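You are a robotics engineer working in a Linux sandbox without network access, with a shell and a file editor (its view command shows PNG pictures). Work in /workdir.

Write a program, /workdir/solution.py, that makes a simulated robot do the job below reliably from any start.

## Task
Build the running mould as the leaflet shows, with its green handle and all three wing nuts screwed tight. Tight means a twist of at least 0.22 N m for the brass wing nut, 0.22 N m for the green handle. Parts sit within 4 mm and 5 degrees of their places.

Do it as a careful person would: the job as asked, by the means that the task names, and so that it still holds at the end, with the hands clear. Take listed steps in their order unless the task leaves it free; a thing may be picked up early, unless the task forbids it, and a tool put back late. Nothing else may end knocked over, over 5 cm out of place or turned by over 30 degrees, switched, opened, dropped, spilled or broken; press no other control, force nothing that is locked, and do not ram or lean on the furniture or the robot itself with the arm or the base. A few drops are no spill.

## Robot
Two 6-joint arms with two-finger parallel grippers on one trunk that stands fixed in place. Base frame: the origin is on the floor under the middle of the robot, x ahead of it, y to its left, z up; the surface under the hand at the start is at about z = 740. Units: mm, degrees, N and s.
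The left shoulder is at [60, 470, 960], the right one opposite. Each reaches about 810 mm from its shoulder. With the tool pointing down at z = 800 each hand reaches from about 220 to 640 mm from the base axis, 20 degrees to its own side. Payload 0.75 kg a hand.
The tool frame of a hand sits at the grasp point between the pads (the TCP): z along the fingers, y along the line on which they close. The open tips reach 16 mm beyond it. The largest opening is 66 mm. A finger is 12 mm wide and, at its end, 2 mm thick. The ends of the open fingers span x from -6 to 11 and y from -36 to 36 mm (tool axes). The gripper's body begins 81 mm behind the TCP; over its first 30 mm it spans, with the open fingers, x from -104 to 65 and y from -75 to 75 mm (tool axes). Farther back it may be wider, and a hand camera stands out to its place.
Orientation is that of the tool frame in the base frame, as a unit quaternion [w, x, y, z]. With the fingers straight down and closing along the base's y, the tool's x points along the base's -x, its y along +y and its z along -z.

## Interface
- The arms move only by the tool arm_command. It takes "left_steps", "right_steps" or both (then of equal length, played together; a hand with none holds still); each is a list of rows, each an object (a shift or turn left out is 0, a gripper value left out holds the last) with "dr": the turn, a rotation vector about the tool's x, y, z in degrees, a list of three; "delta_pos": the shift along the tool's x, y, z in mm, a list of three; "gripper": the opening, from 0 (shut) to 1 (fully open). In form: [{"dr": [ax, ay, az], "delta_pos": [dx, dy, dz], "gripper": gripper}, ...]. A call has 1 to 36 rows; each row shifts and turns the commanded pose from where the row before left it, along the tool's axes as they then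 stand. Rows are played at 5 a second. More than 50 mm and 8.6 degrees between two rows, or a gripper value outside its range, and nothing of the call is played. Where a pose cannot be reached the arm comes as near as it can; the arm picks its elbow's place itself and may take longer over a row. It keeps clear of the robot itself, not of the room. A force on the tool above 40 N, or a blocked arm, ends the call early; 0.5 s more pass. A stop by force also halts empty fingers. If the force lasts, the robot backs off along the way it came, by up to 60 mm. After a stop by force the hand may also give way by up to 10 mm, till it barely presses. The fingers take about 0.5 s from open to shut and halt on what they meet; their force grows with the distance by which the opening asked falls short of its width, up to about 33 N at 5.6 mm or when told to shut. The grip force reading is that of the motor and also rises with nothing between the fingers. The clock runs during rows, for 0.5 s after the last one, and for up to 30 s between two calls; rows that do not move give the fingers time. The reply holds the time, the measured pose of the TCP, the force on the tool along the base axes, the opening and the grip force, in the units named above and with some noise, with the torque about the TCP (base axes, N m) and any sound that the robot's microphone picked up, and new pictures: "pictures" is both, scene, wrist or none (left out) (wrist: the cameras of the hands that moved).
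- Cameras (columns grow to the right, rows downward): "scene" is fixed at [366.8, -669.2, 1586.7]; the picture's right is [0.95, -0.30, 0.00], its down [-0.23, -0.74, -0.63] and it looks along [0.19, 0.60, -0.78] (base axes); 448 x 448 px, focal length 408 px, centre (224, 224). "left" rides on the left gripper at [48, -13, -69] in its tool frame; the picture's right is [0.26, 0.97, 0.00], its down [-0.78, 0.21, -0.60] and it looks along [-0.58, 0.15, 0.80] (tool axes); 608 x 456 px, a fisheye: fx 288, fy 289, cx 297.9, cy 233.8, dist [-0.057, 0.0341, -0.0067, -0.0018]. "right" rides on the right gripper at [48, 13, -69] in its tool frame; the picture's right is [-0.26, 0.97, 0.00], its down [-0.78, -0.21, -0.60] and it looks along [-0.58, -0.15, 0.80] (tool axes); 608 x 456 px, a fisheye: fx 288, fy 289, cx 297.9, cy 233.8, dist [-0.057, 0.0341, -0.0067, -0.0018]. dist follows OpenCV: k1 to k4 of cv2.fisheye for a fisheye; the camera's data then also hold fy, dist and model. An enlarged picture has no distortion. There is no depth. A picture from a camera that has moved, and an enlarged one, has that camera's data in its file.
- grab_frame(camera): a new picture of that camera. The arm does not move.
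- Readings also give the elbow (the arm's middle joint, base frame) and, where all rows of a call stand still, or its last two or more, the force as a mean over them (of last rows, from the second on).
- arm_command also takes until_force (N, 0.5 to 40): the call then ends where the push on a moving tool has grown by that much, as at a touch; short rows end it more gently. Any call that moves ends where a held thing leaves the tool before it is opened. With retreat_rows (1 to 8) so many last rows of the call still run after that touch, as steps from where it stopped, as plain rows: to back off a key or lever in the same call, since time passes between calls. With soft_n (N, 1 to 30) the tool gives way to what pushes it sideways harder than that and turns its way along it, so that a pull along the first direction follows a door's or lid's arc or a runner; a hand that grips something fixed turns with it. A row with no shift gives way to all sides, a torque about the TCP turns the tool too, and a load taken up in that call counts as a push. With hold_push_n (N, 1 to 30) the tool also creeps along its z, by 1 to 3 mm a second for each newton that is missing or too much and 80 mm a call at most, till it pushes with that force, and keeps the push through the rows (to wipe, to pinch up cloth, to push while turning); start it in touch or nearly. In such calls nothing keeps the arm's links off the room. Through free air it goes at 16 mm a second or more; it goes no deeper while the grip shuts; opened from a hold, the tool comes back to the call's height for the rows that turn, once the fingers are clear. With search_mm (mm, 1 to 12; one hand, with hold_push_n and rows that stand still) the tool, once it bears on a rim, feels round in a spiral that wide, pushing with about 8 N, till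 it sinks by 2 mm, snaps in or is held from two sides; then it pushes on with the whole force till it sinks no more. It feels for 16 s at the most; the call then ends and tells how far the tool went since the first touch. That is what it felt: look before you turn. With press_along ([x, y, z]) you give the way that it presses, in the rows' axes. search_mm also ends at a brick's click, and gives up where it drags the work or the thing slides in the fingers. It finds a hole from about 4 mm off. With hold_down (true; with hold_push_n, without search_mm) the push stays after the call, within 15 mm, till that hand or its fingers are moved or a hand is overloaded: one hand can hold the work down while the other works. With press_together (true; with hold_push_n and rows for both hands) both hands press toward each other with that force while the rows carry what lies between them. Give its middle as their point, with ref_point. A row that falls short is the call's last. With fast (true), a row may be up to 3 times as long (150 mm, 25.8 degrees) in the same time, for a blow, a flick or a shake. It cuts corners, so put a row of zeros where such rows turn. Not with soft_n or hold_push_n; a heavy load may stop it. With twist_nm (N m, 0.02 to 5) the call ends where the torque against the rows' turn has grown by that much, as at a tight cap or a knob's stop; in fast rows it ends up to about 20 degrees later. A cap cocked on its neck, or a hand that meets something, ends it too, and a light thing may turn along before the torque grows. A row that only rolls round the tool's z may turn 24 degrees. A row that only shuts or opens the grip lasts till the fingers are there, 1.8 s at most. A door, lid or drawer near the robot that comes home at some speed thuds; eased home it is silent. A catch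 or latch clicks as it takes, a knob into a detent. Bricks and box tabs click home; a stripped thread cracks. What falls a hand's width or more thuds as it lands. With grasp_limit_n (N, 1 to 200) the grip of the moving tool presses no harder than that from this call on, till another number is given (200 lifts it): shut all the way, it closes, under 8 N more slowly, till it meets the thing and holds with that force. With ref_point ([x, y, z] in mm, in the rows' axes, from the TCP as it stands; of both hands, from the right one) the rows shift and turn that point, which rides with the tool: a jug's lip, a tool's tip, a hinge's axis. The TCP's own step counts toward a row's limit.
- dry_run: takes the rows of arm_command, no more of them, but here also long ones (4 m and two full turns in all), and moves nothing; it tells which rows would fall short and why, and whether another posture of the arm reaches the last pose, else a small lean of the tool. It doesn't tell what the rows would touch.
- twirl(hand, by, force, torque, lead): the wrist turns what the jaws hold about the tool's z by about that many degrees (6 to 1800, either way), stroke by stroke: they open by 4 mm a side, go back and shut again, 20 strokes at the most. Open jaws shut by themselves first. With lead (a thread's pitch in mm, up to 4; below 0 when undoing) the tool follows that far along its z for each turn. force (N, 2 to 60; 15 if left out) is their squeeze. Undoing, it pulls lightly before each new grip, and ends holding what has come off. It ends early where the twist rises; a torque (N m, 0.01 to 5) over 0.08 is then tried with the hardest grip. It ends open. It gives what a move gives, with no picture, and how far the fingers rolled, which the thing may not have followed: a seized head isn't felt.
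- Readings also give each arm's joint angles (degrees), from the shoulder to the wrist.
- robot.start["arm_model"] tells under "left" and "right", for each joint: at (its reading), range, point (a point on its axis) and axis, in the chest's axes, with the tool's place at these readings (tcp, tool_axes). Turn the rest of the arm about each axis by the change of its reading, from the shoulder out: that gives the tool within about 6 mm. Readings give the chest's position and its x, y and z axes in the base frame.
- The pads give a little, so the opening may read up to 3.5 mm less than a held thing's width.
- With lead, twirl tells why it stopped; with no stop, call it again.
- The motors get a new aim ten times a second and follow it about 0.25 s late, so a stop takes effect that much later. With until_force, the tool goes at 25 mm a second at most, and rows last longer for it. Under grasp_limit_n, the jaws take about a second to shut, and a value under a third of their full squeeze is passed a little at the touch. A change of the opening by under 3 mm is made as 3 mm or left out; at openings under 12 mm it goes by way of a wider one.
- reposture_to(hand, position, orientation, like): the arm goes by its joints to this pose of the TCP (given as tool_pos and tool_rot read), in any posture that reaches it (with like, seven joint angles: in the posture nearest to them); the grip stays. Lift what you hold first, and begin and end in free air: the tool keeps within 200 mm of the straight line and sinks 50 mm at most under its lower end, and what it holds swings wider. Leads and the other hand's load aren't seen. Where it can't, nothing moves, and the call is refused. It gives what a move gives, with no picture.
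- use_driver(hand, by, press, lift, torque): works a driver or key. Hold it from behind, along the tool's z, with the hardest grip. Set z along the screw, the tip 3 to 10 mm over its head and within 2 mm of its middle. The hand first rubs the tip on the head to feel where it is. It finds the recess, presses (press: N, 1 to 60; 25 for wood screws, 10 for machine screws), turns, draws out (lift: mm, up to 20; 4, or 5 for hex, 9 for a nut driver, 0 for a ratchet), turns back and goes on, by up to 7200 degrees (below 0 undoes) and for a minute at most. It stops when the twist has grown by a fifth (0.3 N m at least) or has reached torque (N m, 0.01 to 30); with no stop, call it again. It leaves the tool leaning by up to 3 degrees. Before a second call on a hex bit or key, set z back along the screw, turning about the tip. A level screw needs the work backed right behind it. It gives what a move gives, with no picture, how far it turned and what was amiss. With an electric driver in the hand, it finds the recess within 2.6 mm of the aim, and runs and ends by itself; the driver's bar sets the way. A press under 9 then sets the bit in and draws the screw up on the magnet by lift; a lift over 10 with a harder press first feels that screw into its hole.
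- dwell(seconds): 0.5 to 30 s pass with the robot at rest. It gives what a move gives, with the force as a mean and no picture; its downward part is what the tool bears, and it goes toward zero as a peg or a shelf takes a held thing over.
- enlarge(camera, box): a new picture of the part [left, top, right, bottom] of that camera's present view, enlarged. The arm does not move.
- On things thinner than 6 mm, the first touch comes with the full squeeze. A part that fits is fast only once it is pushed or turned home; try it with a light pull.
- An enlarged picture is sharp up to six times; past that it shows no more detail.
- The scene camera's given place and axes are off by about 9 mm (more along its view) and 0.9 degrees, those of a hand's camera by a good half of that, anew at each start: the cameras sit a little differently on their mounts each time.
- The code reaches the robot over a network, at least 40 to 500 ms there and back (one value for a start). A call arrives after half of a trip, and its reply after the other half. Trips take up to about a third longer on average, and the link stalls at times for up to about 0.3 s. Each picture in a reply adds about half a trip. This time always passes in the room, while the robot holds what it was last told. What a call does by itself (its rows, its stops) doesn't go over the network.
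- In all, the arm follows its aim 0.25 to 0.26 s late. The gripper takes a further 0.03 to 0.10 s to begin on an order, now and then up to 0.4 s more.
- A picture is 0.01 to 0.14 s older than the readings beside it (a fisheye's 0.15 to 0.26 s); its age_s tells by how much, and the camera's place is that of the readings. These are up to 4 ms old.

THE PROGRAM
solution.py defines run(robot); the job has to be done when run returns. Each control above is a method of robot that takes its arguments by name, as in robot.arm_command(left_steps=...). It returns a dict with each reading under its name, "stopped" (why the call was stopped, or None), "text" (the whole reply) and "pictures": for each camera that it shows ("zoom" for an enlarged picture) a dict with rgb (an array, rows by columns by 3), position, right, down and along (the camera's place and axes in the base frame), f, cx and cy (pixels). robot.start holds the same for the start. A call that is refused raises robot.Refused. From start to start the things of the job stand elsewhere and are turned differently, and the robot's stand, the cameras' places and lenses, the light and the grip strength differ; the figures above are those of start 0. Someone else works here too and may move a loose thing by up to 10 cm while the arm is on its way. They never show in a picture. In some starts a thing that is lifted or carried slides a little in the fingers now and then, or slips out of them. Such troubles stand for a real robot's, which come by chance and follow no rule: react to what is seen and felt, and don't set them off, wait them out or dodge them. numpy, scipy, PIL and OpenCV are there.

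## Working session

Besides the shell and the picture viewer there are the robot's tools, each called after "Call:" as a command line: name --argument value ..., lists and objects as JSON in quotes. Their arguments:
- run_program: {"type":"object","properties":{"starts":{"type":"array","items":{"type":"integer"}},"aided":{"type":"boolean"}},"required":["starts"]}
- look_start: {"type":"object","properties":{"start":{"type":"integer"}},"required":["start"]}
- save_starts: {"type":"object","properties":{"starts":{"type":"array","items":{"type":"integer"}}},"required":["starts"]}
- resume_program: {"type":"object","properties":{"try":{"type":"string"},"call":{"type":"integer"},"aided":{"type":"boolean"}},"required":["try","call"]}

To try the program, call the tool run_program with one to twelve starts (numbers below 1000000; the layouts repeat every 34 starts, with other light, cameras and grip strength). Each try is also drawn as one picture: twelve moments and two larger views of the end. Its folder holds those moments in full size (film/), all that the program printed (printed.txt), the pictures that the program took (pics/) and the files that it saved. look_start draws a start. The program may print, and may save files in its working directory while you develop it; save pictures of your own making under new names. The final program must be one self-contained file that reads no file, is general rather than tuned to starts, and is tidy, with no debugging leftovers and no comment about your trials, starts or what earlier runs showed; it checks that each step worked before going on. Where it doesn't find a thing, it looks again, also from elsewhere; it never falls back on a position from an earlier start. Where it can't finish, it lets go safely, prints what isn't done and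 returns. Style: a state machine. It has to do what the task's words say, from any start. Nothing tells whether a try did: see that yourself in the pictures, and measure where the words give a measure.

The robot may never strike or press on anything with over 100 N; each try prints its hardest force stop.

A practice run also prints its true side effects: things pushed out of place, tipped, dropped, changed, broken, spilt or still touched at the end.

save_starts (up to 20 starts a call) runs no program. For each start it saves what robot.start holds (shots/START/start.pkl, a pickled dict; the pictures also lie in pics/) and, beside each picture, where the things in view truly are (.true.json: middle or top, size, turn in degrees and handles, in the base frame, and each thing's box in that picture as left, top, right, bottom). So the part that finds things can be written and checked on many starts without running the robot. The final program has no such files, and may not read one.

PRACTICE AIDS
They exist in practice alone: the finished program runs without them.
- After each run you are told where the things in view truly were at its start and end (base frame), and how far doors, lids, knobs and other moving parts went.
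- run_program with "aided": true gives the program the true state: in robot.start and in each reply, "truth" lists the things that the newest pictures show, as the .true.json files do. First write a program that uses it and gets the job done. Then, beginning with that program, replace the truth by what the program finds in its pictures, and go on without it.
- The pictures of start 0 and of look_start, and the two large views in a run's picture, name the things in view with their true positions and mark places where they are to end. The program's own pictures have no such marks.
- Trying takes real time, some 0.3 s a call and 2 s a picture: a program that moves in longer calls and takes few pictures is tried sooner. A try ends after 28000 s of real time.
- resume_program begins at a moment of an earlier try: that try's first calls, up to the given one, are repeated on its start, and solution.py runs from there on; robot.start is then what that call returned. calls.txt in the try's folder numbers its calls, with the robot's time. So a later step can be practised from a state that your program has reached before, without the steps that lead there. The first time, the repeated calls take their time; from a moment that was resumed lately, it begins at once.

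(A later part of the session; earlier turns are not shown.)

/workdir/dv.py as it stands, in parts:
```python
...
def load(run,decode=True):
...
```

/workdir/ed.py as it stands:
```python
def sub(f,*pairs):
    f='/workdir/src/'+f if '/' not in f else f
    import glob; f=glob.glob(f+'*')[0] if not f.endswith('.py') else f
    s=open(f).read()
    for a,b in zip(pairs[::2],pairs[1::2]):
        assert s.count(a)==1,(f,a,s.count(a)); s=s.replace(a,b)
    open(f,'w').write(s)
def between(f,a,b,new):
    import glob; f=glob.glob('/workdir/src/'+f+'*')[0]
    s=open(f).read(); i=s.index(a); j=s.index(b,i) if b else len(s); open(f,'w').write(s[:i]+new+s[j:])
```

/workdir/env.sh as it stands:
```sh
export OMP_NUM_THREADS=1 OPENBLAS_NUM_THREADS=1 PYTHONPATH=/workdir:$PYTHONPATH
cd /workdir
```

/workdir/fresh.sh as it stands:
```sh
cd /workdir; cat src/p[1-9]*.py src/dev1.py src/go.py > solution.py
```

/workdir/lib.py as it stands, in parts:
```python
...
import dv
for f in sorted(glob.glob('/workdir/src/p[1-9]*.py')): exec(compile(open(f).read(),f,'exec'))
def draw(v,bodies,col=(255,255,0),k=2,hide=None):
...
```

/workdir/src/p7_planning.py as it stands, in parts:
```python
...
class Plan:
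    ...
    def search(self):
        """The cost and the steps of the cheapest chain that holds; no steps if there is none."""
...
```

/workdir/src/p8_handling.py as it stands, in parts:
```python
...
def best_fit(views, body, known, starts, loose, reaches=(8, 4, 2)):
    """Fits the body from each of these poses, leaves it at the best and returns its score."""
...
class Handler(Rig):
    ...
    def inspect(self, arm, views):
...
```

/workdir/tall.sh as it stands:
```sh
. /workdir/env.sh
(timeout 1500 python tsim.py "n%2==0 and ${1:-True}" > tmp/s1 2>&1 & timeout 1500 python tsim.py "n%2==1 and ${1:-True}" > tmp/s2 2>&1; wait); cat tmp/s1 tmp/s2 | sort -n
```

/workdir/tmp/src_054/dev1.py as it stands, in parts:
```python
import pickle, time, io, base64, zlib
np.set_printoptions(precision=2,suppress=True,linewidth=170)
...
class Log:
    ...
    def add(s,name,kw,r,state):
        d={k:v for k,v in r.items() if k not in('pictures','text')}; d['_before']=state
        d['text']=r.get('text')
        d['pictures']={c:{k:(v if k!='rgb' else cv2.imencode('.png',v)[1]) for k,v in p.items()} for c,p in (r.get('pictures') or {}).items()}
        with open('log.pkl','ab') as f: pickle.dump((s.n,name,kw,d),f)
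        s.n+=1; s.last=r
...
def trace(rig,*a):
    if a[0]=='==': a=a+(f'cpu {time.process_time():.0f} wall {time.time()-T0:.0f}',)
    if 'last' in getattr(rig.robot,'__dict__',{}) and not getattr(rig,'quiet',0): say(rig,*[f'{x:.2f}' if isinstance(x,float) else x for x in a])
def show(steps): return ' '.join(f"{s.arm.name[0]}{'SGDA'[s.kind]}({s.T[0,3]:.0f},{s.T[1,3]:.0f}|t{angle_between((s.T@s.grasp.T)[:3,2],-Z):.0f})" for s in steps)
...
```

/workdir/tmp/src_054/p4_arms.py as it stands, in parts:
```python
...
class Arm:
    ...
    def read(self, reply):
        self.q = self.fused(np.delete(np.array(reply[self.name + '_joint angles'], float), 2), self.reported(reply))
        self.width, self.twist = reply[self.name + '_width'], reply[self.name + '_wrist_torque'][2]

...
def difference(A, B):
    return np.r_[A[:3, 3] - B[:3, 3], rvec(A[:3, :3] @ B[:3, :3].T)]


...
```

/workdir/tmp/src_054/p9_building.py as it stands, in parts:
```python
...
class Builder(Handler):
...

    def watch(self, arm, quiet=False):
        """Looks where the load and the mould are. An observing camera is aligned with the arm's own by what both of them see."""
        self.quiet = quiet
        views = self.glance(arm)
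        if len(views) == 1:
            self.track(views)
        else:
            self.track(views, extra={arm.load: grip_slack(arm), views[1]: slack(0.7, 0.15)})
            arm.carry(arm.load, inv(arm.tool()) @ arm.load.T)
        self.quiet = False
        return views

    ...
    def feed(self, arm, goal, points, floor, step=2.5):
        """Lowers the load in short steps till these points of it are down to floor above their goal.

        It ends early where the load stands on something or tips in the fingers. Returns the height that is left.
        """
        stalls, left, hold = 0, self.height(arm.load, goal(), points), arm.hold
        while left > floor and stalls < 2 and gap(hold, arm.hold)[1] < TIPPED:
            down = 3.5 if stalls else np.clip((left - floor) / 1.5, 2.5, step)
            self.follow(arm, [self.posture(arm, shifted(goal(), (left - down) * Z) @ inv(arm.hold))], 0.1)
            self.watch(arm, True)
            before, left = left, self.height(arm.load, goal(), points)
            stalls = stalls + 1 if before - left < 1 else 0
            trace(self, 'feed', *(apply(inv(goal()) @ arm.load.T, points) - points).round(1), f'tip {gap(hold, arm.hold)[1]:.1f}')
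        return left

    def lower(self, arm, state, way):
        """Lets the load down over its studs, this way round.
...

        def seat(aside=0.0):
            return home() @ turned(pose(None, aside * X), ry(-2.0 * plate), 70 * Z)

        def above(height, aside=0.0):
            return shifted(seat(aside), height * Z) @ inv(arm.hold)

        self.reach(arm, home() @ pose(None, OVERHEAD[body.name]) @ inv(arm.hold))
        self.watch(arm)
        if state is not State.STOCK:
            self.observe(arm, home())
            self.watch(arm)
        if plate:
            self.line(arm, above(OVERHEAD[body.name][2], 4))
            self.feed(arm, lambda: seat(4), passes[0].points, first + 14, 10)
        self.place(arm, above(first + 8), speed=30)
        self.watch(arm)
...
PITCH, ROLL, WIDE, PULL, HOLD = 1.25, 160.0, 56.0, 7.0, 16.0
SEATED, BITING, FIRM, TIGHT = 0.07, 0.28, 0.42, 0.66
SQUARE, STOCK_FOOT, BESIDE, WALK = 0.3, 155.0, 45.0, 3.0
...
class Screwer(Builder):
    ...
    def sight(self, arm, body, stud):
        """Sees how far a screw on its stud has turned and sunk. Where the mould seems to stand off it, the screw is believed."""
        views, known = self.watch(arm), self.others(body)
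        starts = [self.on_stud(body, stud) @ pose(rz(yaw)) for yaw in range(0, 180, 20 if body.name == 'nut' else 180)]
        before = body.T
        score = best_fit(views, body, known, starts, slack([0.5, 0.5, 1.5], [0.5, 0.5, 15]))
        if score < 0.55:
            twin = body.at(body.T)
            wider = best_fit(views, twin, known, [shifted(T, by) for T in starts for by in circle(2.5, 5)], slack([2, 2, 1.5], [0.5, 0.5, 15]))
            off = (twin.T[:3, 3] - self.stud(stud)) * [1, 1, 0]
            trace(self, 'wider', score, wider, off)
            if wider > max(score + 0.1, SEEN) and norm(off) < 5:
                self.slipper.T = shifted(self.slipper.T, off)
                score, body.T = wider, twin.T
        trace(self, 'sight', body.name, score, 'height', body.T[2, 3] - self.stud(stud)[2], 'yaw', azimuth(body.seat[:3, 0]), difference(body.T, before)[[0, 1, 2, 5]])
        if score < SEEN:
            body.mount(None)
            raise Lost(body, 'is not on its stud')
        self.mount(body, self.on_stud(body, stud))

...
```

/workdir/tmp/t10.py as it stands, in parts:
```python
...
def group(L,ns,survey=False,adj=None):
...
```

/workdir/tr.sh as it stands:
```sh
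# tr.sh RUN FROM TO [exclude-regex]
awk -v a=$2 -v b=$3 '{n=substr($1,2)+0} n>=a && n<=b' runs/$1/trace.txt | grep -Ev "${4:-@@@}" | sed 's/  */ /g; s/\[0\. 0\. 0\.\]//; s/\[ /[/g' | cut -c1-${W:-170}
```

```bash
. /workdir/env.sh; cd /workdir; sed -n 152,292p src/p4_arms.py; W=150 bash tr.sh 057_start42 1996 3000 "inspect|doubt leaf|feed|twist|sight|stroke|track|confirm" | head -30
```

```text
LIMB = 42.0


# ---------------------------------------------------------------- calibration on the bench's texture

MAP_STEP, MAP_CORNER, MAP_SIZE = 1.25, np.array([150.0, -800.0]), (600, 1280)


def disc(size):
    return cv2.getStructuringElement(cv2.MORPH_ELLIPSE, (size, size))


def bench_pixels(view):
    """The picture's log brightness, and where it shows the bare bench."""
    red, green, blue = np.moveaxis(np.log(cv2.GaussianBlur(view.rgb.astype(np.float32), (0, 0), 0.8) + 4), 2, 0)
    teal, cool = (green + blue) / 2 - red, blue - green
    core = (teal > 0.3) & (green > 3.55) & (cool > -0.2)
    if core.sum() < 500:
        return red, np.zeros_like(core)
    usual_teal, usual_cool = np.median(teal[core]), np.median(cool[core])
    core = (teal > 0.4 * usual_teal) & (green > 3.55) & (cool > usual_cool - 0.25)
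    bench = cv2.morphologyEx(cv2.morphologyEx(core.astype(np.uint8), cv2.MORPH_OPEN, disc(3)), cv2.MORPH_CLOSE, disc(11))
    other = ((teal < -0.1) | (cool < usual_cool - 0.35) | (green < 3.4)).astype(np.uint8)
    return red, cv2.erode(bench & ~cv2.morphologyEx(other, cv2.MORPH_OPEN, disc(2)), disc(7)) > 0


def bench_map(view):
    """The bench's fine texture as this view shows it from above, and where it shows it."""
    cells = (np.moveaxis(np.mgrid[:MAP_SIZE[0]:4, :MAP_SIZE[1]:4], 0, 2) + 1.5) * MAP_STEP + MAP_CORNER
    points = np.insert(cells, 2, BENCH, 2)
    blur = norm(points - view.centre) ** 2 / (view.centre[2] - BENCH) / view.focal[0]
    coarse = np.dstack([view.project(points), blur]).astype(np.float32)
    fine = cv2.resize(coarse, MAP_SIZE[::-1], interpolation=cv2.INTER_LINEAR)
    brightness, bench = bench_pixels(view)
    shown = cv2.remap(bench.astype(np.float32), fine[..., :2].copy(), None, cv2.INTER_NEAREST) * (fine[..., 2] < 3.2)
    texture = sample(np.ascontiguousarray(brightness), fine[..., :2]) * shown
    near, wide = (cv2.GaussianBlur(texture, (0, 0), s) / (cv2.GaussianBlur(shown, (0, 0), s) + 1e-4) for s in (1, 7))
    return (near - wide) * shown, shown


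def matching_spots(first, second, reach, half=14, stride=22):
    """Pairs of places on two maps of the bench that show the same spot."""
    size, rim = 2 * half + 1, half + reach
    usable = (cv2.blur(first[1], (size, size)) > 0.93) & (cv2.blur(second[1], (size, size)) > (0.93 if reach < 10 else 0.5))
    pairs = []
    for i, j in np.argwhere(usable[rim:-rim:stride, rim:-rim:stride]) * stride + rim:
        likeness = cv2.matchTemplate(second[0][i - rim:i + rim + 1, j - rim:j + rim + 1],
                                     first[0][i - half:i + half + 1, j - half:j + half + 1], cv2.TM_CCOEFF_NORMED)
        a, b = np.unravel_index(likeness.argmax(), likeness.shape)
        if not 0.6 < likeness[a, b] < 0.9999 or min(a, b) == 0 or max(a, b) == 2 * reach:
            continue
        c = likeness[a - 1:a + 2, b - 1:b + 2]
        twist = (c[2, 2] + c[0, 0] - c[2, 0] - c[0, 2]) / 4
        bend = -np.array([[c[2, 1] + c[0, 1] - 2 * c[1, 1], twist], [twist, c[1, 2] + c[1, 0] - 2 * c[1, 1]]])
        if np.linalg.eigvalsh(bend)[0] > 0.015:
            shift = np.linalg.solve(bend, [c[2, 1] - c[0, 1], c[1, 2] - c[1, 0]]) / 2 + [a - reach, b - reach]
            pairs.append([[i, j], shift + [i, j]])
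    if len(pairs) < 8:
        return None
    pairs = np.array(pairs) * MAP_STEP + MAP_CORNER
    agree = cv2.findHomography(pairs[:, 0], pairs[:, 1], cv2.RANSAC, 1.0 if reach < 10 else 2.0)[1].ravel() > 0
    return np.insert(pairs[agree], 2, BENCH, 2) if agree.sum() >= 8 else None


def ground_slopes(view, pixels):
    """Where pixels lie on the bench, and how these places move with the view's six degrees of freedom."""
    points = view.ground(pixels)
    ray = points - view.centre
    moves = np.concatenate([np.broadcast_to(np.eye(3), (len(ray), 3, 3)), np.radians(np.cross(np.eye(3), ray[:, None]))], 1)
    return points[:, :2], (moves[..., :2] - moves[..., 2:] * (ray[:, :2] / ray[:, 2:])[:, None]).transpose(0, 2, 1)


def difference(A, B):
    return np.r_[A[:3, 3] - B[:3, 3], rvec(A[:3, :3] @ B[:3, :3].T)]


def adjust(arms, views, matches, width):
    """One step of the bundle adjustment of the views' poses and the arms' errors; returns the misses."""
    count, first = len(ERROR_SIZES), 6 * len(views)
    H, g, misses = np.zeros((first + 2 * count,) * 2), np.zeros(first + 2 * count), []

    def add(slots, J, miss, weight):
        H[np.ix_(slots, slots)] += J.T @ (J * weight[:, None])
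        g[slots] += J.T @ (weight * miss)

    for i, j, *pixels in matches:
        (here, A), (there, B) = ground_slopes(views[i], pixels[0]), ground_slopes(views[j], pixels[1])
        misses.append(norm(here - there))
        add(np.r_[6 * i:6 * i + 6, 6 * j:6 * j + 6], np.concatenate([A, -B], 2).reshape(-1, 12), (here - there).ravel(),
            np.repeat(2 / (1 + (misses[-1] / width) ** 2), 2))
    for k, arm in enumerate(arms):
        slots, errors = first + count * k + np.arange(count), arm.errors
        add(slots, np.eye(count), errors, ERROR_SIZES ** -2.0)
        for i, view in enumerate(views):
            if view.arm is arm:
                expected, slopes = arm.camera(view.q), []
                for step in 0.01 * np.eye(count):
                    arm.errors = errors + step
                    slopes.append(difference(expected, arm.camera(view.q)) / 0.01)
                arm.errors, miss = errors, difference(view.T, expected) / VIEW_SLACK
                add(np.r_[6 * i:6 * i + 6, slots], np.hstack([np.eye(6), np.transpose(slopes)]) / VIEW_SLACK[:, None], miss,
                    np.full(6, 1 / (1 + miss @ miss / 100)))
    step = -np.linalg.solve(H, g)
    for i, view in enumerate(views):
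        nudge(view, step[6 * i:6 * i + 6])
    for k, arm in enumerate(arms):
        arm.errors = arm.errors + step[first + count * k:][:count]
    return np.concatenate(misses)


VIEW_SLACK = np.repeat([0.3, 0.08], 3)


def matching_pixels(views, reach):
    """For pairs of views that overlap: their numbers, and the pixels in each that show the same spots of the bench."""
    maps = [bench_map(view) for view in views]
    shown = np.array([m[1][::16, ::16].ravel() for m in maps])
    overlap = shown @ shown.T * (1 - np.eye(len(views)))
    across = overlap * [[a.arm is not b.arm for a in views] for b in views]
    pairs = {tuple(sorted((i, j))) for table, most in ((overlap, 5), (across, 2))
             for i, row in enumerate(table) for j in np.argsort(-row)[:most] if row[j] > 20}
    spots = {(i, j): matching_spots(maps[i], maps[j], reach) for i, j in pairs}
    return [(i, j, views[i].project(s[:, 0]), views[j].project(s[:, 1])) for (i, j), s in spots.items() if s is not None]


def calibrate(arms, views):
    """Finds the arms' errors from the bench's texture; tells whether the views then agree."""
    for reach in (52, 36, 12, 4):
        matches = matching_pixels(views, reach)
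        if not matches:
            return False
        for width in (reach, reach / 2, reach / 4, 2, 1):
            misses = adjust(arms, views, matches, width)
    for view in views:
        view.blinds = [view.arm.hand(view.T @ inv(view.arm.eye()), view.width, False)]
    linked = {k for match in matches for k in match[:2]}
    return np.median(misses) < 0.5 and len(linked) > 0.7 * len(views)


[1996] nut lS(333,120|t1) lG(295,95|t0)
[2009] nut lG(295,95|t0)
[2032] thread -1.38 -2.55 -161.79 39.60
[2121] pressing [0.73 0.76 0.47] 53.24
[2139] walked [1.83 -0.33]
[2153] pressing [-0.2 0.27 0.41] 53.24
[2172] walked [-0.03 -0.92]
[2186] pressing [1.3 1.51 2.07] 54.35
[2200] walked [3.02 2.4 ]
[2203] wider 0.47 0.48 [0.18 -1.08 -0. ]
[2206] == CHECK cpu 82 wall 3804
[2215] STOCK 0.69 [0.06 -0.29 0.74 -0.23 -0.16 -0.2 ]
[2215] TEMPLATE 0.72 [0.64 0.45 0.41 -0.02 0.2 -0.05]
[2215] HANDLE 0.81 [-0.28 0.38 -0.17 -0.13 -0.3 -0.07]
[2215] LOW_BRACE 0.84 [0.73 0.17 -0.06 0.18 0.13 0.06]
[2215] HIGH_BRACE 0.72 [-0.16 -0.66 0.27 -0.99 -0.51 0.17]
[2215] LOW_NUT 0.66 [-0.03 0.25 0.67 -0.1 -0.42 1.41]
[2215] HIGH_NUT 0.66 [-0.38 -0.37 0.28 0.34 0.39 0.43]
[2215] STOCK_NUT 0.66 [-0.51 0.18 0.04 -0.51 0.8 2.06]
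```

```bash
. /workdir/env.sh; cd /workdir; cat > t_w.py <<'E'
import sys,re
for run in sys.argv[1:]:
    out=[];cur=None;seq=[]
    for l in open(f'runs/{run}/trace.txt'):
        w=l.split()
        if w[1]=='==': cur=w[2]
        if w[1]=='twist': seq.append((float(w[2]),float(w[3])))
        if w[1]=='walked':
            t=[b for a,b in seq]; out.append(f"{cur[:3].lower()}{cur[-1:] if cur!='HANDLE' else ''}:{max(t):.2f}/{sum(x>.28 for x in t)}/{seq[-1][0]:.0f}" if seq else '-'); seq=[]
    print(run[4:],' '.join(out))
E
python t_w.py $(ls runs | grep "^054\|^057"); bash tr.sh 057_start42 2100 2206 "track|inspect" | awk '{ if ($2=="twist") printf "%s:%s ", $3,$4; else print }'
```

```text
start42 han:0.15/0/139 han:0.37/5/135 han:0.35/4/21 han:0.32/3/41 han:0.29/1/39 han:0.32/1/53 han:0.38/4/41 han:0.38/9/51 han:0.39/4/41 han:0.34/3/41 han:0.34/2/53 han:0.42/9/41 han:-0.23/0/-65 han:-0.24/0/-65 han:0.35/9/51 han:0.32/3/37 han:0.32/2/37 han:0.33/4/41 han:0.36/7/53 han:0.35/2/13 han:0.35/5/35 han:0.39/4/51 han:0.40/7/53 han:0.37/2/13 lowT:0.75/7/72
start56 
start57 han:0.14/0/140 han:0.15/0/140 han:0.67/4/40 lowT:0.68/3/56 higT:0.69/5/64 stoT:0.36/2/103 stoT:0.46/1/49 stoT:0.56/1/49 stoT:0.72/2/42
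start58 han:0.14/0/140 han:0.52/9/111 lowT:0.71/5/64 higT:0.78/4/70 stoT:0.67/3/96
start60 han:0.16/0/140 han:0.14/0/140 han:0.48/9/91 han:-0.07/0/-154 han:-0.06/0/-154 han:0.15/0/140 han:0.16/0/140 han:0.48/9/51 han:0.66/9/41 lowT:0.75/5/65 higT:0.73/7/73 stoT:0.21/0/110 stoT:0.32/1/109 stoT:0.17/0/39 stoT:0.55/2/53 stoT:0.21/0/40 stoT:0.80/2/52
start61 han:0.16/0/140 han:0.15/0/140 han:0.55/9/51 lowT:0.81/5/64 higT:0.74/5/64 stoT:0.42/1/109 stoT:0.54/1/49 stoT:0.67/1/49
start63 han:0.10/0/140 han:0.24/0/139 han:0.44/9/41 lowT:0.73/5/64 higT:0.72/5/64 stoT:0.22/0/109 stoT:0.49/3/67 stoT:0.64/2/52
start64 han:0.15/0/139 han:0.62/7/133 lowT:0.75/7/62 higT:0.75/6/68 stoT:0.23/0/109 stoT:0.35/5/105 stoT:0.67/2/52
start65 han:0.14/0/139 han:0.67/4/101 lowT:0.71/5/64 higT:0.77/6/68 stoT:0.22/0/109 stoT:1.11/8/86
start66 han:0.15/0/139 han:0.21/0/139 han:0.49/9/41 han:0.41/9/41 han:0.49/9/41 lowT:0.70/3/66 higT:0.71/4/60 stoT:0.23/0/109 stoT:0.68/7/83
start67 han:0.12/0/140 han:0.58/9/131 lowT:0.69/7/62 higT:0.75/6/68 stoT:0.29/1/103 stoT:0.49/5/65
start42 higT:0.72/6/69 stoT:0.23/0/110 stoT:0.35/2/103 stoT:0.68/3/56
[2101] sight nut 0.75 height -6.32 yaw 151.84 [-0.33 0.09 -0.03 0.83]
[2106] stroke 20.91 137.84 -0.13 38.40
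[2111] sight nut 0.77 height -6.90 yaw 15.05 [-0.29 0.21 0.12 1.05]
[2121] pressing [0.73 0.76 0.47] 53.24
[2123] sight nut 0.80 height -7.08 yaw 15.02 [-0.23 0.1 -0.02 -0.03]
[2126] sight nut 0.77 height -6.66 yaw 15.10 [-0.32 0. 0.38 0.08]
9.37:0.09 19.90:0.09 29.37:0.13 39.70:0.09 49.49:0.19 59.39:0.20 69.52:0.16 79.34:0.21 89.90:0.18 99.59:0.23 109.52:0.21 [2139] walked [1.83 -0.33]
[2139] stroke 143.12 70.52 0.21 23.10
[2142] sight nut 0.72 height -7.03 yaw -54.25 [-0.21 0.42 -0.17 1.17]
[2153] pressing [-0.2 0.27 0.41] 53.24
[2155] sight nut 0.82 height -7.88 yaw -54.22 [-0.31 0.5 -0.57 0.03]
[2158] sight nut 0.74 height -7.25 yaw -54.24 [-0.45 0.36 0.28 -0.02]
9.45:0.07 19.31:0.11 29.60:0.11 39.69:0.13 49.28:0.22 59.09:0.23 69.27:0.20 79.11:0.23 89.10:0.28 98.90:0.35 103.17:0.31 [2172] walked [-0.03 -0.92]
[2172] stroke 73.70 64.17 0.31 23.70
[2175] sight nut 0.72 height -7.48 yaw -116.09 [-0.31 0.44 0.02 2.33]
[2186] pressing [1.3 1.51 2.07] 54.35
[2188] sight nut 0.79 height -8.11 yaw -116.05 [-0.16 0.15 -0.41 0.04]
[2191] sight nut 0.77 height -7.67 yaw -115.81 [-0.21 0.29 0.21 0.24]
9.72:0.09 19.67:0.08 29.95:0.07 39.24:0.26 48.78:0.52 52.79:0.57 56.48:0.68 [2200] walked [3.02 2.4 ]
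[2200] stroke 11.22 17.48 0.68 24.60
[2203] wider 0.47 0.48 [0.18 -1.08 -0. ]
[2203] sight nut 0.47 height -7.36 yaw -132.90 [0.56 -0.35 0.74 0.4 ]
[2206] == CHECK cpu 82 wall 3804
```

```bash
. /workdir/env.sh; cd /workdir; grep "twist\|walked" runs/054_start65/trace.txt | tail -18 | awk '{printf "%s %s:%s  ", $1,$3,$4}'; echo; cat > t_so.py <<'E'
from lib import *
import re
for run in sys.argv[1:]:
    L=dv.load(run,False); out=[]
    for d in L:
        for k in d:
            if 'sound' in k or 'heard' in k: out.append((d['_n'],d[k]))
        m=re.search(r'(?i)(sound|heard|microphone)[^\n]*',d.get('text') or '')
        if m and not any(o[0]==d['_n'] for o in out): out.append((d['_n'],m.group(0)[:50]))
    print(run,out[:8])
E
timeout 500 python t_so.py $(ls runs | grep "^054") | cut -c1-260
```

```text
[1365] 89.50:0.19  [1366] 99.30:0.21  [1367] 109.20:0.22  [1367] [-0.63:-0.69]  [1393] 9.68:0.07  [1394] 19.78:0.05  [1395] 29.77:0.07  [1396] 39.55:0.06  [1397] 49.22:0.23  [1398] 59.27:0.34  [1399] 63.14:0.37  [1400] 66.87:0.40  [1401] 70.56:0.51  [1402] 74.77:0.51  [1403] 78.34:0.61  [1404] 82.17:0.65  [1405] 85.76:1.11  [1405] [-0.83:-2.31]  
054_start42 []
054_start56 [(88, 'thud')]
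054_start57 []
054_start58 []
054_start60 []
054_start61 []
054_start63 [(491, 'thud')]
054_start64 []
054_start65 []
054_start66 []
054_start67 []
```

```bash
. /workdir/env.sh; cd /workdir; cat > tmp/e.py <<'E'
import sys; sys.path.insert(0,'/workdir')
from ed import *
sub('p9_',"def watch(self, arm, quiet=False):","def watch(self, arm):","        self.quiet = quiet\n","","        self.quiet = False\n","","self.watch(arm, True)","self.watch(arm)",
"        before = body.T\n        score = best_fit(views, body, known, starts","        score = best_fit(views, body, known, starts",", difference(body.T, before)[[0, 1, 2, 5]])",")",
"0.07, 0.28, 0.42, 0.66","0.07, 0.28, 0.42, 0.6")
sub('dev1',"and not getattr(rig,'quiet',0):","and not (a[0] in('inspect','track') and any(sys._getframe(k).f_code.co_name=='feed' for k in (2,3,4) if k<len(inspect.stack(0)))):","import pickle, time,","import sys, inspect, pickle, time,")
E
python tmp/e.py; cat > final.py <<'E'
"""builds the final file (default tmp/final.py) without the development traces, and lints it"""
import ast,glob,re,sys,collections
src=''.join(open(f).read().strip('\n')+'\n\n\n' for f in sorted(glob.glob('/workdir/src/p[1-9]*.py')))
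lines=src.split('\n')
for node in ast.walk(ast.parse(src)):
    if isinstance(node,ast.Expr) and isinstance(node.value,ast.Call) and getattr(node.value.func,'id','')=='trace':
        for i in range(node.lineno-1,node.end_lineno): lines[i]=None
src=re.sub(r'\n{4,}','\n\n\n','\n'.join(l for l in lines if l is not None)).rstrip('\n')+'\n'
open(sys.argv[1] if len(sys.argv)>1 else '/workdir/tmp/final.py','w').write(src)
tree=ast.parse(src); loads=collections.Counter()
for n in ast.walk(tree):
    if isinstance(n,ast.Name) and isinstance(n.ctx,ast.Load): loads[n.id]+=1
    if isinstance(n,ast.Attribute) and isinstance(n.ctx,ast.Load): loads[n.attr]+=1
import builtins
stored=set(dir(builtins))
for n in ast.walk(tree):
    if isinstance(n,(ast.FunctionDef,ast.ClassDef)):
        stored.add(n.name)
        if not loads[n.name] and not n.name.startswith('__'): print('unused def',n.name)
    if isinstance(n,ast.Name) and isinstance(n.ctx,ast.Store): stored.add(n.id)
    if isinstance(n,ast.arg): stored.add(n.arg)
    if isinstance(n,ast.alias):
        stored.add(n.asname or n.name)
        if not loads[n.asname or n.name]: print('unused import',n.name)
    if isinstance(n,ast.ExceptHandler) and n.name: stored.add(n.name)
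    if isinstance(n,ast.Attribute) and isinstance(n.ctx,ast.Store) and not loads[n.attr]: print('unused attr',n.attr)
    if isinstance(n,ast.FunctionDef):
        used={m.id for m in ast.walk(n) if isinstance(m,ast.Name) and isinstance(m.ctx,ast.Load)}
        for m in ast.walk(n):
            name=m.id if isinstance(m,ast.Name) and isinstance(m.ctx,ast.Store) else m.arg if isinstance(m,ast.arg) else None
            if name and name not in used and name not in('_','self'): print('unused local',n.name,name)
for n in tree.body:
    for m in ast.walk(n) if isinstance(n,ast.Assign) else []:
        if isinstance(m,ast.Name) and isinstance(m.ctx,ast.Store) and not loads[m.id]: print('unused const',m.id)
print('undefined',{n.id for n in ast.walk(tree) if isinstance(n,ast.Name)}-stored)
L=src.split('\n'); print(len(L),'lines; over 132:',sum(len(l)>132 for l in L),'max',max(map(len,L)))
E
python final.py; awk 'length>132 {print NR": "$0}' tmp/final.py | sed 's/:  */: /' | cut -c1-75 | wc -l; awk 'length>140 {print NR": "$0}' tmp/final.py
```

```text
undefined set()
2843 lines; over 132: 29 max 152
29
1319:     + [g for x, side in itertools.product((-16, 16), (-1, 1)) for g in fan([x, 16 * side, 19.75], -side * Y, Z, 4, 39.5, TILTS[:7], cost=1 - x / 50)],
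1333:     + [g for side in (-1, 1) for g in fan([0, 0, 32], -Y, unit([side, 0, 0.5]), 6, 39, (-35 * side, -42 * side, 42 * side, 55 * side), cost=1.5)],
1665:             if all(tightness(arm, shifted(T, share * by), 0, others, part=None if pressing or share else body) < 0.8 for share in (0, 0.3, 0.6, 1)):
1770:         if cost < best[0] and rig.bench.distance(feet).max() < -10 and all((apart(share * by) > needed).all() for share in (0.25, 0.5, 0.75, 1)):
2109:         starts = [shifted(turned(body.T, rz(yaw), body.centre), -short * unit(by)) for short in (0, 10, 20, 30) for yaw in (0, -12, 12, -24, 24)]
2433:             wider = best_fit(views, twin, known, [shifted(T, by) for T in starts for by in circle(2.5, 5)], slack([2, 2, 1.5], [0.5, 0.5, 15]))
2474:         arm = min(self.arms, key=lambda arm: upright_strain(arm, body.centre[None] + 15 * Z)[0] + ramp(norm(arm.tool()[:3, 3] - body.centre), 50, 100))
2506:                 self.roll(arm, np.clip((height - floor) / PITCH * 360, 0, ROLL - arm.side * start), 45 if height < seat + 2.3 else 100, twist_nm=SEATED)
2553:                 swept = arm.postures(np.array([deepest @ pose(rz(roll)) for roll in np.linspace(0, twist.sweep, 4)] + [shifted(T, RISE * Z)]))
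2709:             if foresee and not held and not self.failures[body] and picking_cost(self, body, self.others(body)) > AWKWARD and best_slide(self, body):
```

```bash
. /workdir/env.sh; cd /workdir; bash fresh.sh; rm -rf tmp/src_058; cp -r src tmp/src_058; timeout 500 bash tall.sh "n in (22,7,14,25)" | cut -c1-250
```

```text
7 149s [360. -60.] -110  sl3 PUSH-te(inf>0.0,50) PRESS-br(inf>0.0,120) nu~15H | st3l te5Hr ha5ddr[0.7] br3r br2r nu2l[0.1] nu5ddr[0.1] nu19Hddddr[1.2]
14 180s [320.   0.] 140  ha~8 PRESS-br(inf>0.1,50) br~5 sl3 PUSH-te(inf>0.1,50) | st2l te5Hr ha2r[0.9] br2r br2r nu16Hddr[0.1] nu6ddl[0.1] nu5ddr[0.1]
22 31s [320. -60.] -100  sl3 br~6 | st6l te3l ha8ddddr[1.3] br3r br2r nu7ddl[0.1] nu5ddr[0.1] nu20Hddddr[0.5]
25 35s [360. -40.] -30  sl5 | st3l te2l ha9ddddr[1.7] br2r br2r nu14Hddl[0.2] nu5ddr[0.3] nu16Hddl[0.3]
```

Call:
run_program --starts '[41,48,55,59,62,90,35,38,43,47,50]' --aided true

```text
start 41: the program ran to its end; ended at 2204 s after 1387 calls; force stops 0; side effects: none; picture: runs/058_start41/film.png
truly, at the start (base frame, mm): mould slipper middle [348.0, -49.0, 791.0], turned 105.0 degrees; mould stock middle [438.0, 118.0, 791.0], turned -88.0 degrees; zinc template middle [435.0, 271.0, 744.0], turned 87.0 degrees; red brace middle [704.0, -329.0, 746.0], turned -84.0 degrees; red brace middle [348.0, -336.0, 746.0], turned 106.0 degrees; green handle middle [613.0, -456.0, 757.0], turned -7.0 degrees; brass wing nut middle [455.0, -374.0, 748.0], turned 24.0 degrees; brass wing nut middle [439.0, -215.0, 748.0], turned 81.0 degrees; brass wing nut middle [465.0, -36.0, 748.0], turned 27.0 degrees; template rest middle [488.0, 350.0, 781.0], turned -90.0 degrees
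truly, at the end (base frame, mm): mould slipper middle [357.0, -60.0, 791.0], turned -116.0 degrees; mould stock middle [415.0, -88.0, 791.0], turned -116.0 degrees; zinc template middle [426.0, -93.0, 777.0], turned -116.0 degrees; red brace middle [445.0, -42.0, 818.0], turned -64.0 degrees; red brace middle [396.0, -139.0, 830.0], turned 12.0 degrees; green handle middle [364.0, -64.0, 834.0], turned 103.0 degrees; brass wing nut middle [309.0, -159.0, 846.0], turned -111.0 degrees; brass wing nut middle [483.0, -122.0, 845.0], turned -131.0 degrees; brass wing nut middle [406.0, 38.0, 834.0], turned -32.0 degrees; template rest middle [488.0, 350.0, 781.0], turned -90.0 degrees
All steps are done.

start 48: the program ran to its end; ended at 2899 s after 1748 calls; force stops 0; side effects: none; picture: runs/058_start48/film.png
truly, at the start (base frame, mm): mould slipper middle [440.0, 43.0, 791.0], turned -173.0 degrees; mould stock middle [432.0, 160.0, 791.0], turned -98.0 degrees; zinc template middle [350.0, 431.0, 744.0], turned -93.0 degrees; red brace middle [470.0, -325.0, 746.0], turned -180.0 degrees; red brace middle [250.0, -136.0, 746.0], turned -92.0 degrees; green handle middle [348.0, -52.0, 757.0], turned -17.0 degrees; brass wing nut middle [447.0, -235.0, 748.0], turned -89.0 degrees; brass wing nut middle [486.0, -503.0, 748.0], turned 156.0 degrees; brass wing nut middle [559.0, -194.0, 748.0], turned 72.0 degrees; template rest middle [388.0, 350.0, 781.0], turned -90.0 degrees
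truly, at the end (base frame, mm): mould slipper middle [275.0, -55.0, 791.0], turned -115.0 degrees; mould stock middle [334.0, -81.0, 791.0], turned -114.0 degrees; zinc template middle [345.0, -87.0, 777.0], turned -114.0 degrees; red brace middle [362.0, -33.0, 818.0], turned 118.0 degrees; red brace middle [317.0, -133.0, 830.0], turned 14.0 degrees; green handle middle [282.0, -58.0, 834.0], turned 163.0 degrees; brass wing nut middle [321.0, 45.0, 834.0], turned 75.0 degrees; brass wing nut middle [230.0, -155.0, 846.0], turned 74.0 degrees; brass wing nut middle [403.0, -112.0, 845.0], turned 41.0 degrees; template rest middle [388.0, 350.0, 781.0], turned -90.0 degrees
SLIPPER: no free way for the right arm
All steps are done.

start 55: the program ran to its end; ended at 2778 s after 1599 calls; force stops 0; side effects: none; picture: runs/058_start55/film.png
truly, at the start (base frame, mm): mould slipper middle [578.0, -63.0, 791.0], turned -102.0 degrees; mould stock middle [482.0, 128.0, 791.0], turned -87.0 degrees; zinc template middle [443.0, 428.0, 748.0], turned -119.0 degrees; red brace middle [341.0, -112.0, 746.0], turned -127.0 degrees; red brace middle [489.0, -300.0, 746.0], turned -31.0 degrees; green handle middle [336.0, -340.0, 757.0], turned -82.0 degrees; brass wing nut middle [257.0, -455.0, 748.0], turned 104.0 degrees; brass wing nut middle [553.0, -407.0, 748.0], turned -117.0 degrees; brass wing nut middle [539.0, -468.0, 748.0], turned -152.0 degrees; template rest middle [469.0, 312.0, 781.0], turned -65.0 degrees
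truly, at the end (base frame, mm): mould slipper middle [322.0, -74.0, 791.0], turned -111.0 degrees; mould stock middle [381.0, -97.0, 791.0], turned -111.0 degrees; zinc template middle [392.0, -100.0, 777.0], turned -111.0 degrees; red brace middle [368.0, -149.0, 830.0], turned -162.0 degrees; red brace middle [407.0, -47.0, 818.0], turned -59.0 degrees; green handle middle [329.0, -76.0, 834.0], turned 178.0 degrees; brass wing nut middle [283.0, -176.0, 846.0], turned 73.0 degrees; brass wing nut middle [361.0, 29.0, 834.0], turned -94.0 degrees; brass wing nut middle [452.0, -123.0, 845.0], turned 61.0 degrees
TEMPLATE: no free way for the left arm
HIGH_NUT: the right arm cannot reach [ 279. -180.  891.]
All steps are done.

start 59: the program ran to its end; ended at 2786 s after 1705 calls; force stops 0; side effects: none; picture: runs/058_start59/film.png
truly, at the start (base frame, mm): mould slipper middle [470.0, -7.0, 791.0], turned -28.0 degrees; mould stock middle [519.0, 141.0, 791.0], turned -104.0 degrees; zinc template middle [398.0, 373.0, 783.0], turned -33.0 degrees; red brace middle [447.0, -196.0, 746.0], turned -37.0 degrees; red brace middle [335.0, -437.0, 746.0], turned -53.0 degrees; green handle middle [595.0, -163.0, 757.0], turned 156.0 degrees; brass wing nut middle [669.0, -350.0, 748.0], turned -159.0 degrees; brass wing nut middle [461.0, -402.0, 748.0], turned -44.0 degrees; brass wing nut middle [275.0, -207.0, 748.0], turned -34.0 degrees; template rest middle [363.0, 315.0, 781.0], turned -100.0 degrees
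truly, at the end (base frame, mm): mould slipper middle [358.0, -31.0, 791.0], turned -31.0 degrees; mould stock middle [391.0, 24.0, 791.0], turned -31.0 degrees; zinc template middle [398.0, 34.0, 777.0], turned -31.0 degrees; red brace middle [347.0, 57.0, 818.0], turned -159.0 degrees; red brace middle [441.0, 1.0, 830.0], turned -82.0 degrees; green handle middle [362.0, -24.0, 834.0], turned -131.0 degrees; brass wing nut middle [430.0, 88.0, 845.0], turned -32.0 degrees; brass wing nut middle [453.0, -88.0, 846.0], turned -115.0 degrees; brass wing nut middle [264.0, 26.0, 834.0], turned -53.0 degrees; template rest middle [363.0, 315.0, 781.0], turned -100.0 degrees
All steps are done.

start 62: the program ran to its end; ended at 2594 s after 1564 calls; force stops 0; side effects: none; picture: runs/058_start62/film.png
truly, at the start (base frame, mm): mould slipper middle [386.0, 15.0, 791.0], turned 160.0 degrees; mould stock middle [543.0, 128.0, 791.0], turned -90.0 degrees; zinc template middle [395.0, 190.0, 744.0], turned 102.0 degrees; red brace middle [505.0, -190.0, 746.0], turned 111.0 degrees; red brace middle [507.0, -489.0, 746.0], turned -162.0 degrees; green handle middle [627.0, -236.0, 757.0], turned 97.0 degrees; brass wing nut middle [337.0, -296.0, 748.0], turned 116.0 degrees; brass wing nut middle [657.0, -337.0, 748.0], turned -140.0 degrees; brass wing nut middle [396.0, -299.0, 748.0], turned 55.0 degrees; template rest middle [401.0, 281.0, 781.0], turned -64.0 degrees; leaflet middle [781.0, -17.0, 873.0], turned -88.0 degrees
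truly, at the end (base frame, mm): mould slipper middle [321.0, -57.0, 791.0], turned -115.0 degrees; mould stock middle [379.0, -84.0, 791.0], turned -114.0 degrees; zinc template middle [390.0, -89.0, 777.0], turned -114.0 degrees; red brace middle [408.0, -36.0, 818.0], turned 117.0 degrees; red brace middle [362.0, -136.0, 830.0], turned -166.0 degrees; green handle middle [328.0, -60.0, 834.0], turned -161.0 degrees; brass wing nut middle [275.0, -157.0, 846.0], turned 72.0 degrees; brass wing nut middle [448.0, -115.0, 845.0], turned 46.0 degrees; brass wing nut middle [367.0, 43.0, 834.0], turned -32.0 degrees; template rest middle [401.0, 281.0, 781.0], turned -64.0 degrees
All steps are done.

start 90: the program ran to its end; ended at 3277 s after 1769 calls; force stops 0; side effects: none; picture: runs/058_start90/film.png
truly, at the start (base frame, mm): mould slipper middle [322.0, -175.0, 791.0], turned 94.0 degrees; mould stock middle [585.0, 89.0, 791.0], turned -66.0 degrees; zinc template middle [565.0, 261.0, 789.0], turned -52.0 degrees; red brace middle [405.0, -418.0, 746.0], turned 152.0 degrees; red brace middle [603.0, -84.0, 746.0], turned 51.0 degrees; green handle middle [619.0, -391.0, 757.0], turned 148.0 degrees; brass wing nut middle [531.0, -221.0, 748.0], turned -38.0 degrees; brass wing nut middle [493.0, -301.0, 748.0], turned -149.0 degrees; brass wing nut middle [647.0, -264.0, 748.0], turned 130.0 degrees; template rest middle [566.0, 262.0, 781.0], turned -52.0 degrees
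truly, at the end (base frame, mm): mould slipper middle [326.0, -57.0, 791.0], turned -106.0 degrees; mould stock middle [388.0, -75.0, 791.0], turned -106.0 degrees; zinc template middle [399.0, -79.0, 777.0], turned -106.0 degrees; red brace middle [409.0, -24.0, 818.0], turned 126.0 degrees; red brace middle [378.0, -129.0, 830.0], turned -158.0 degrees; green handle middle [333.0, -59.0, 834.0], turned 0.0 degrees; brass wing nut middle [357.0, 49.0, 834.0], turned -35.0 degrees; brass wing nut middle [295.0, -162.0, 846.0], turned -115.0 degrees; brass wing nut middle [460.0, -96.0, 845.0], turned 64.0 degrees
HANDLE: the handle has slipped out of the fingers
LOW_NUT: the nut has slipped out of the fingers
HIGH_NUT: the nut has slipped out of the fingers
All steps are done.

start 35: the program ran to its end; ended at 2429 s after 1407 calls; force stops 0; side effects: none; picture: runs/058_start35/film.png
truly, at the start (base frame, mm): mould slipper middle [345.0, 26.0, 791.0], turned -105.0 degrees; mould stock middle [528.0, 226.0, 791.0], turned -70.0 degrees; zinc template middle [361.0, 394.0, 789.0], turned -90.0 degrees; red brace middle [539.0, 54.0, 746.0], turned -177.0 degrees; red brace middle [575.0, -387.0, 746.0], turned -139.0 degrees; green handle middle [433.0, -220.0, 757.0], turned 34.0 degrees; brass wing nut middle [313.0, -314.0, 748.0], turned 58.0 degrees; brass wing nut middle [575.0, -80.0, 748.0], turned -159.0 degrees; brass wing nut middle [477.0, -60.0, 748.0], turned -60.0 degrees; template rest middle [362.0, 394.0, 781.0], turned -90.0 degrees
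truly, at the end (base frame, mm): mould slipper middle [301.0, 134.0, 791.0], turned -82.0 degrees; mould stock middle [365.0, 143.0, 791.0], turned -82.0 degrees; zinc template middle [377.0, 144.0, 777.0], turned -82.0 degrees; red brace middle [362.0, 197.0, 818.0], turned 150.0 degrees; red brace middle [379.0, 91.0, 830.0], turned -133.0 degrees; green handle middle [309.0, 135.0, 834.0], turned -69.0 degrees; brass wing nut middle [317.0, 25.0, 846.0], turned -98.0 degrees; brass wing nut middle [440.0, 154.0, 845.0], turned -22.0 degrees; brass wing nut middle [285.0, 243.0, 834.0], turned -20.0 degrees; template rest middle [362.0, 394.0, 781.0], turned -90.0 degrees
All steps are done.

start 38: the program ran to its end; ended at 3553 s after 1905 calls; force stops 0; side effects: none; picture: runs/058_start38/film.png
truly, at the start (base frame, mm): mould slipper middle [526.0, -266.0, 791.0], turned 1.0 degrees; mould stock middle [414.0, 195.0, 791.0], turned -98.0 degrees; zinc template middle [556.0, 410.0, 744.0], turned -113.0 degrees; red brace middle [406.0, -102.0, 746.0], turned -100.0 degrees; red brace middle [535.0, 17.0, 746.0], turned 64.0 degrees; green handle middle [489.0, -527.0, 757.0], turned -24.0 degrees; brass wing nut middle [443.0, -348.0, 748.0], turned 163.0 degrees; brass wing nut middle [782.0, -396.0, 748.0], turned -5.0 degrees; brass wing nut middle [525.0, -163.0, 748.0], turned -39.0 degrees; template rest middle [487.0, 300.0, 781.0], turned -90.0 degrees
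truly, at the end (base frame, mm): mould slipper middle [401.0, 70.0, 791.0], turned 42.0 degrees; mould stock middle [358.0, 117.0, 791.0], turned 43.0 degrees; zinc template middle [350.0, 126.0, 777.0], turned 43.0 degrees; red brace middle [314.0, 85.0, 818.0], turned -85.0 degrees; red brace middle [395.0, 157.0, 830.0], turned -9.0 degrees; green handle middle [396.0, 76.0, 834.0], turned 136.0 degrees; brass wing nut middle [320.0, -4.0, 834.0], turned -93.0 degrees; brass wing nut middle [782.0, -396.0, 748.0], turned -5.0 degrees; brass wing nut middle [525.0, -163.0, 748.0], turned -39.0 degrees
SLIPPER: the template is not where it was
STOCK: the stock does not go home
HANDLE: the left arm cannot reach [399.  81. 844.]
RECOVER: the left arm cannot reach [399.  81. 864.]
HIGH_BRACE: the brace is not where it was
HIGH_NUT: there is no free way to move the nut
HIGH_NUT: there is no free way to move the nut
HIGH_NUT: there is no free way to move the nut
HIGH_NUT: there is no free way to move the nut
Not done: high nut, stock nut

start 43: the program ran to its end; ended at 2690 s after 1643 calls; force stops 0; side effects: none; picture: runs/058_start43/film.png
truly, at the start (base frame, mm): mould slipper middle [479.0, 119.0, 791.0], turned 81.0 degrees; mould stock middle [466.0, 302.0, 791.0], turned -87.0 degrees; zinc template middle [621.0, 569.0, 752.0], turned 110.0 degrees; red brace middle [670.0, -104.0, 746.0], turned 74.0 degrees; red brace middle [719.0, -243.0, 746.0], turned 0.0 degrees; green handle middle [610.0, -414.0, 757.0], turned -3.0 degrees; brass wing nut middle [388.0, -186.0, 748.0], turned 1.0 degrees; brass wing nut middle [465.0, -114.0, 748.0], turned 63.0 degrees; brass wing nut middle [601.0, -307.0, 748.0], turned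 -25.0 degrees
truly, at the end (base frame, mm): mould slipper middle [371.0, 97.0, 791.0], turned -83.0 degrees; mould stock middle [435.0, 104.0, 791.0], turned -83.0 degrees; zinc template middle [446.0, 106.0, 777.0], turned -83.0 degrees; red brace middle [434.0, 159.0, 818.0], turned 149.0 degrees; red brace middle [446.0, 52.0, 830.0], turned 45.0 degrees; green handle middle [378.0, 98.0, 834.0], turned 49.0 degrees; brass wing nut middle [385.0, -12.0, 846.0], turned -109.0 degrees; brass wing nut middle [357.0, 206.0, 834.0], turned -18.0 degrees; brass wing nut middle [509.0, 114.0, 845.0], turned -33.0 degrees
HIGH_BRACE: the brace has slipped out of the fingers
LOW_NUT: the nut is not where it was
All steps are done.

start 47: the program ran to its end; ended at 2783 s after 1498 calls; force stops 0; side effects: none; picture: runs/058_start47/film.png
truly, at the start (base frame, mm): mould slipper middle [434.0, -39.0, 791.0], turned 177.0 degrees; mould stock middle [534.0, 129.0, 791.0], turned -126.0 degrees; zinc template middle [626.0, 369.0, 744.0], turned -99.0 degrees; red brace middle [609.0, -95.0, 746.0], turned -93.0 degrees; red brace middle [515.0, -384.0, 746.0], turned 110.0 degrees; green handle middle [389.0, -276.0, 757.0], turned 180.0 degrees; brass wing nut middle [466.0, -225.0, 748.0], turned -99.0 degrees; brass wing nut middle [419.0, -116.0, 748.0], turned 147.0 degrees; brass wing nut middle [413.0, -498.0, 748.0], turned -149.0 degrees; template rest middle [552.0, 290.0, 781.0], turned -87.0 degrees
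truly, at the end (base frame, mm): mould slipper middle [301.0, 70.0, 791.0], turned -84.0 degrees; mould stock middle [365.0, 76.0, 791.0], turned -83.0 degrees; zinc template middle [376.0, 78.0, 777.0], turned -83.0 degrees; red brace middle [364.0, 131.0, 818.0], turned 149.0 degrees; red brace middle [376.0, 23.0, 830.0], turned 45.0 degrees; green handle middle [309.0, 70.0, 834.0], turned -143.0 degrees; brass wing nut middle [338.0, -204.0, 749.0], turned -151.0 degrees; brass wing nut middle [288.0, 179.0, 834.0], turned -26.0 degrees; brass wing nut middle [313.0, -40.0, 846.0], turned -101.0 degrees
HIGH_BRACE: the brace has slipped out of the fingers
STOCK_NUT: no free way for the left arm
STOCK_NUT: no free way for the left arm
STOCK_NUT: no free way for the left arm
STOCK_NUT: no free way for the left arm
Not done: stock nut

start 50: the program ran to its end; ended at 2412 s after 1358 calls; force stops 0; side effects: none; picture: runs/058_start50/film.png
truly, at the start (base frame, mm): mould slipper middle [515.0, 81.0, 791.0], turned 1.0 degrees; mould stock middle [494.0, 254.0, 791.0], turned -108.0 degrees; zinc template middle [440.0, 503.0, 744.0], turned -86.0 degrees; red brace middle [623.0, -72.0, 746.0], turned 69.0 degrees; red brace middle [566.0, -250.0, 746.0], turned -29.0 degrees; green handle middle [401.0, -64.0, 757.0], turned -65.0 degrees; brass wing nut middle [717.0, -245.0, 748.0], turned 42.0 degrees; brass wing nut middle [378.0, -244.0, 748.0], turned 113.0 degrees; brass wing nut middle [373.0, -316.0, 748.0], turned -88.0 degrees; template rest middle [492.0, 397.0, 781.0], turned -120.0 degrees
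truly, at the end (base frame, mm): mould slipper middle [336.0, 89.0, 791.0], turned -79.0 degrees; mould stock middle [398.0, 102.0, 791.0], turned -79.0 degrees; zinc template middle [410.0, 104.0, 777.0], turned -78.0 degrees; red brace middle [393.0, 156.0, 818.0], turned 153.0 degrees; red brace middle [415.0, 50.0, 830.0], turned 50.0 degrees; green handle middle [343.0, 91.0, 834.0], turned -118.0 degrees; brass wing nut middle [472.0, 117.0, 845.0], turned -38.0 degrees; brass wing nut middle [314.0, 197.0, 834.0], turned -16.0 degrees; brass wing nut middle [358.0, -19.0, 846.0], turned 80.0 degrees; template rest middle [492.0, 397.0, 781.0], turned -120.0 degrees
All steps are done.
```

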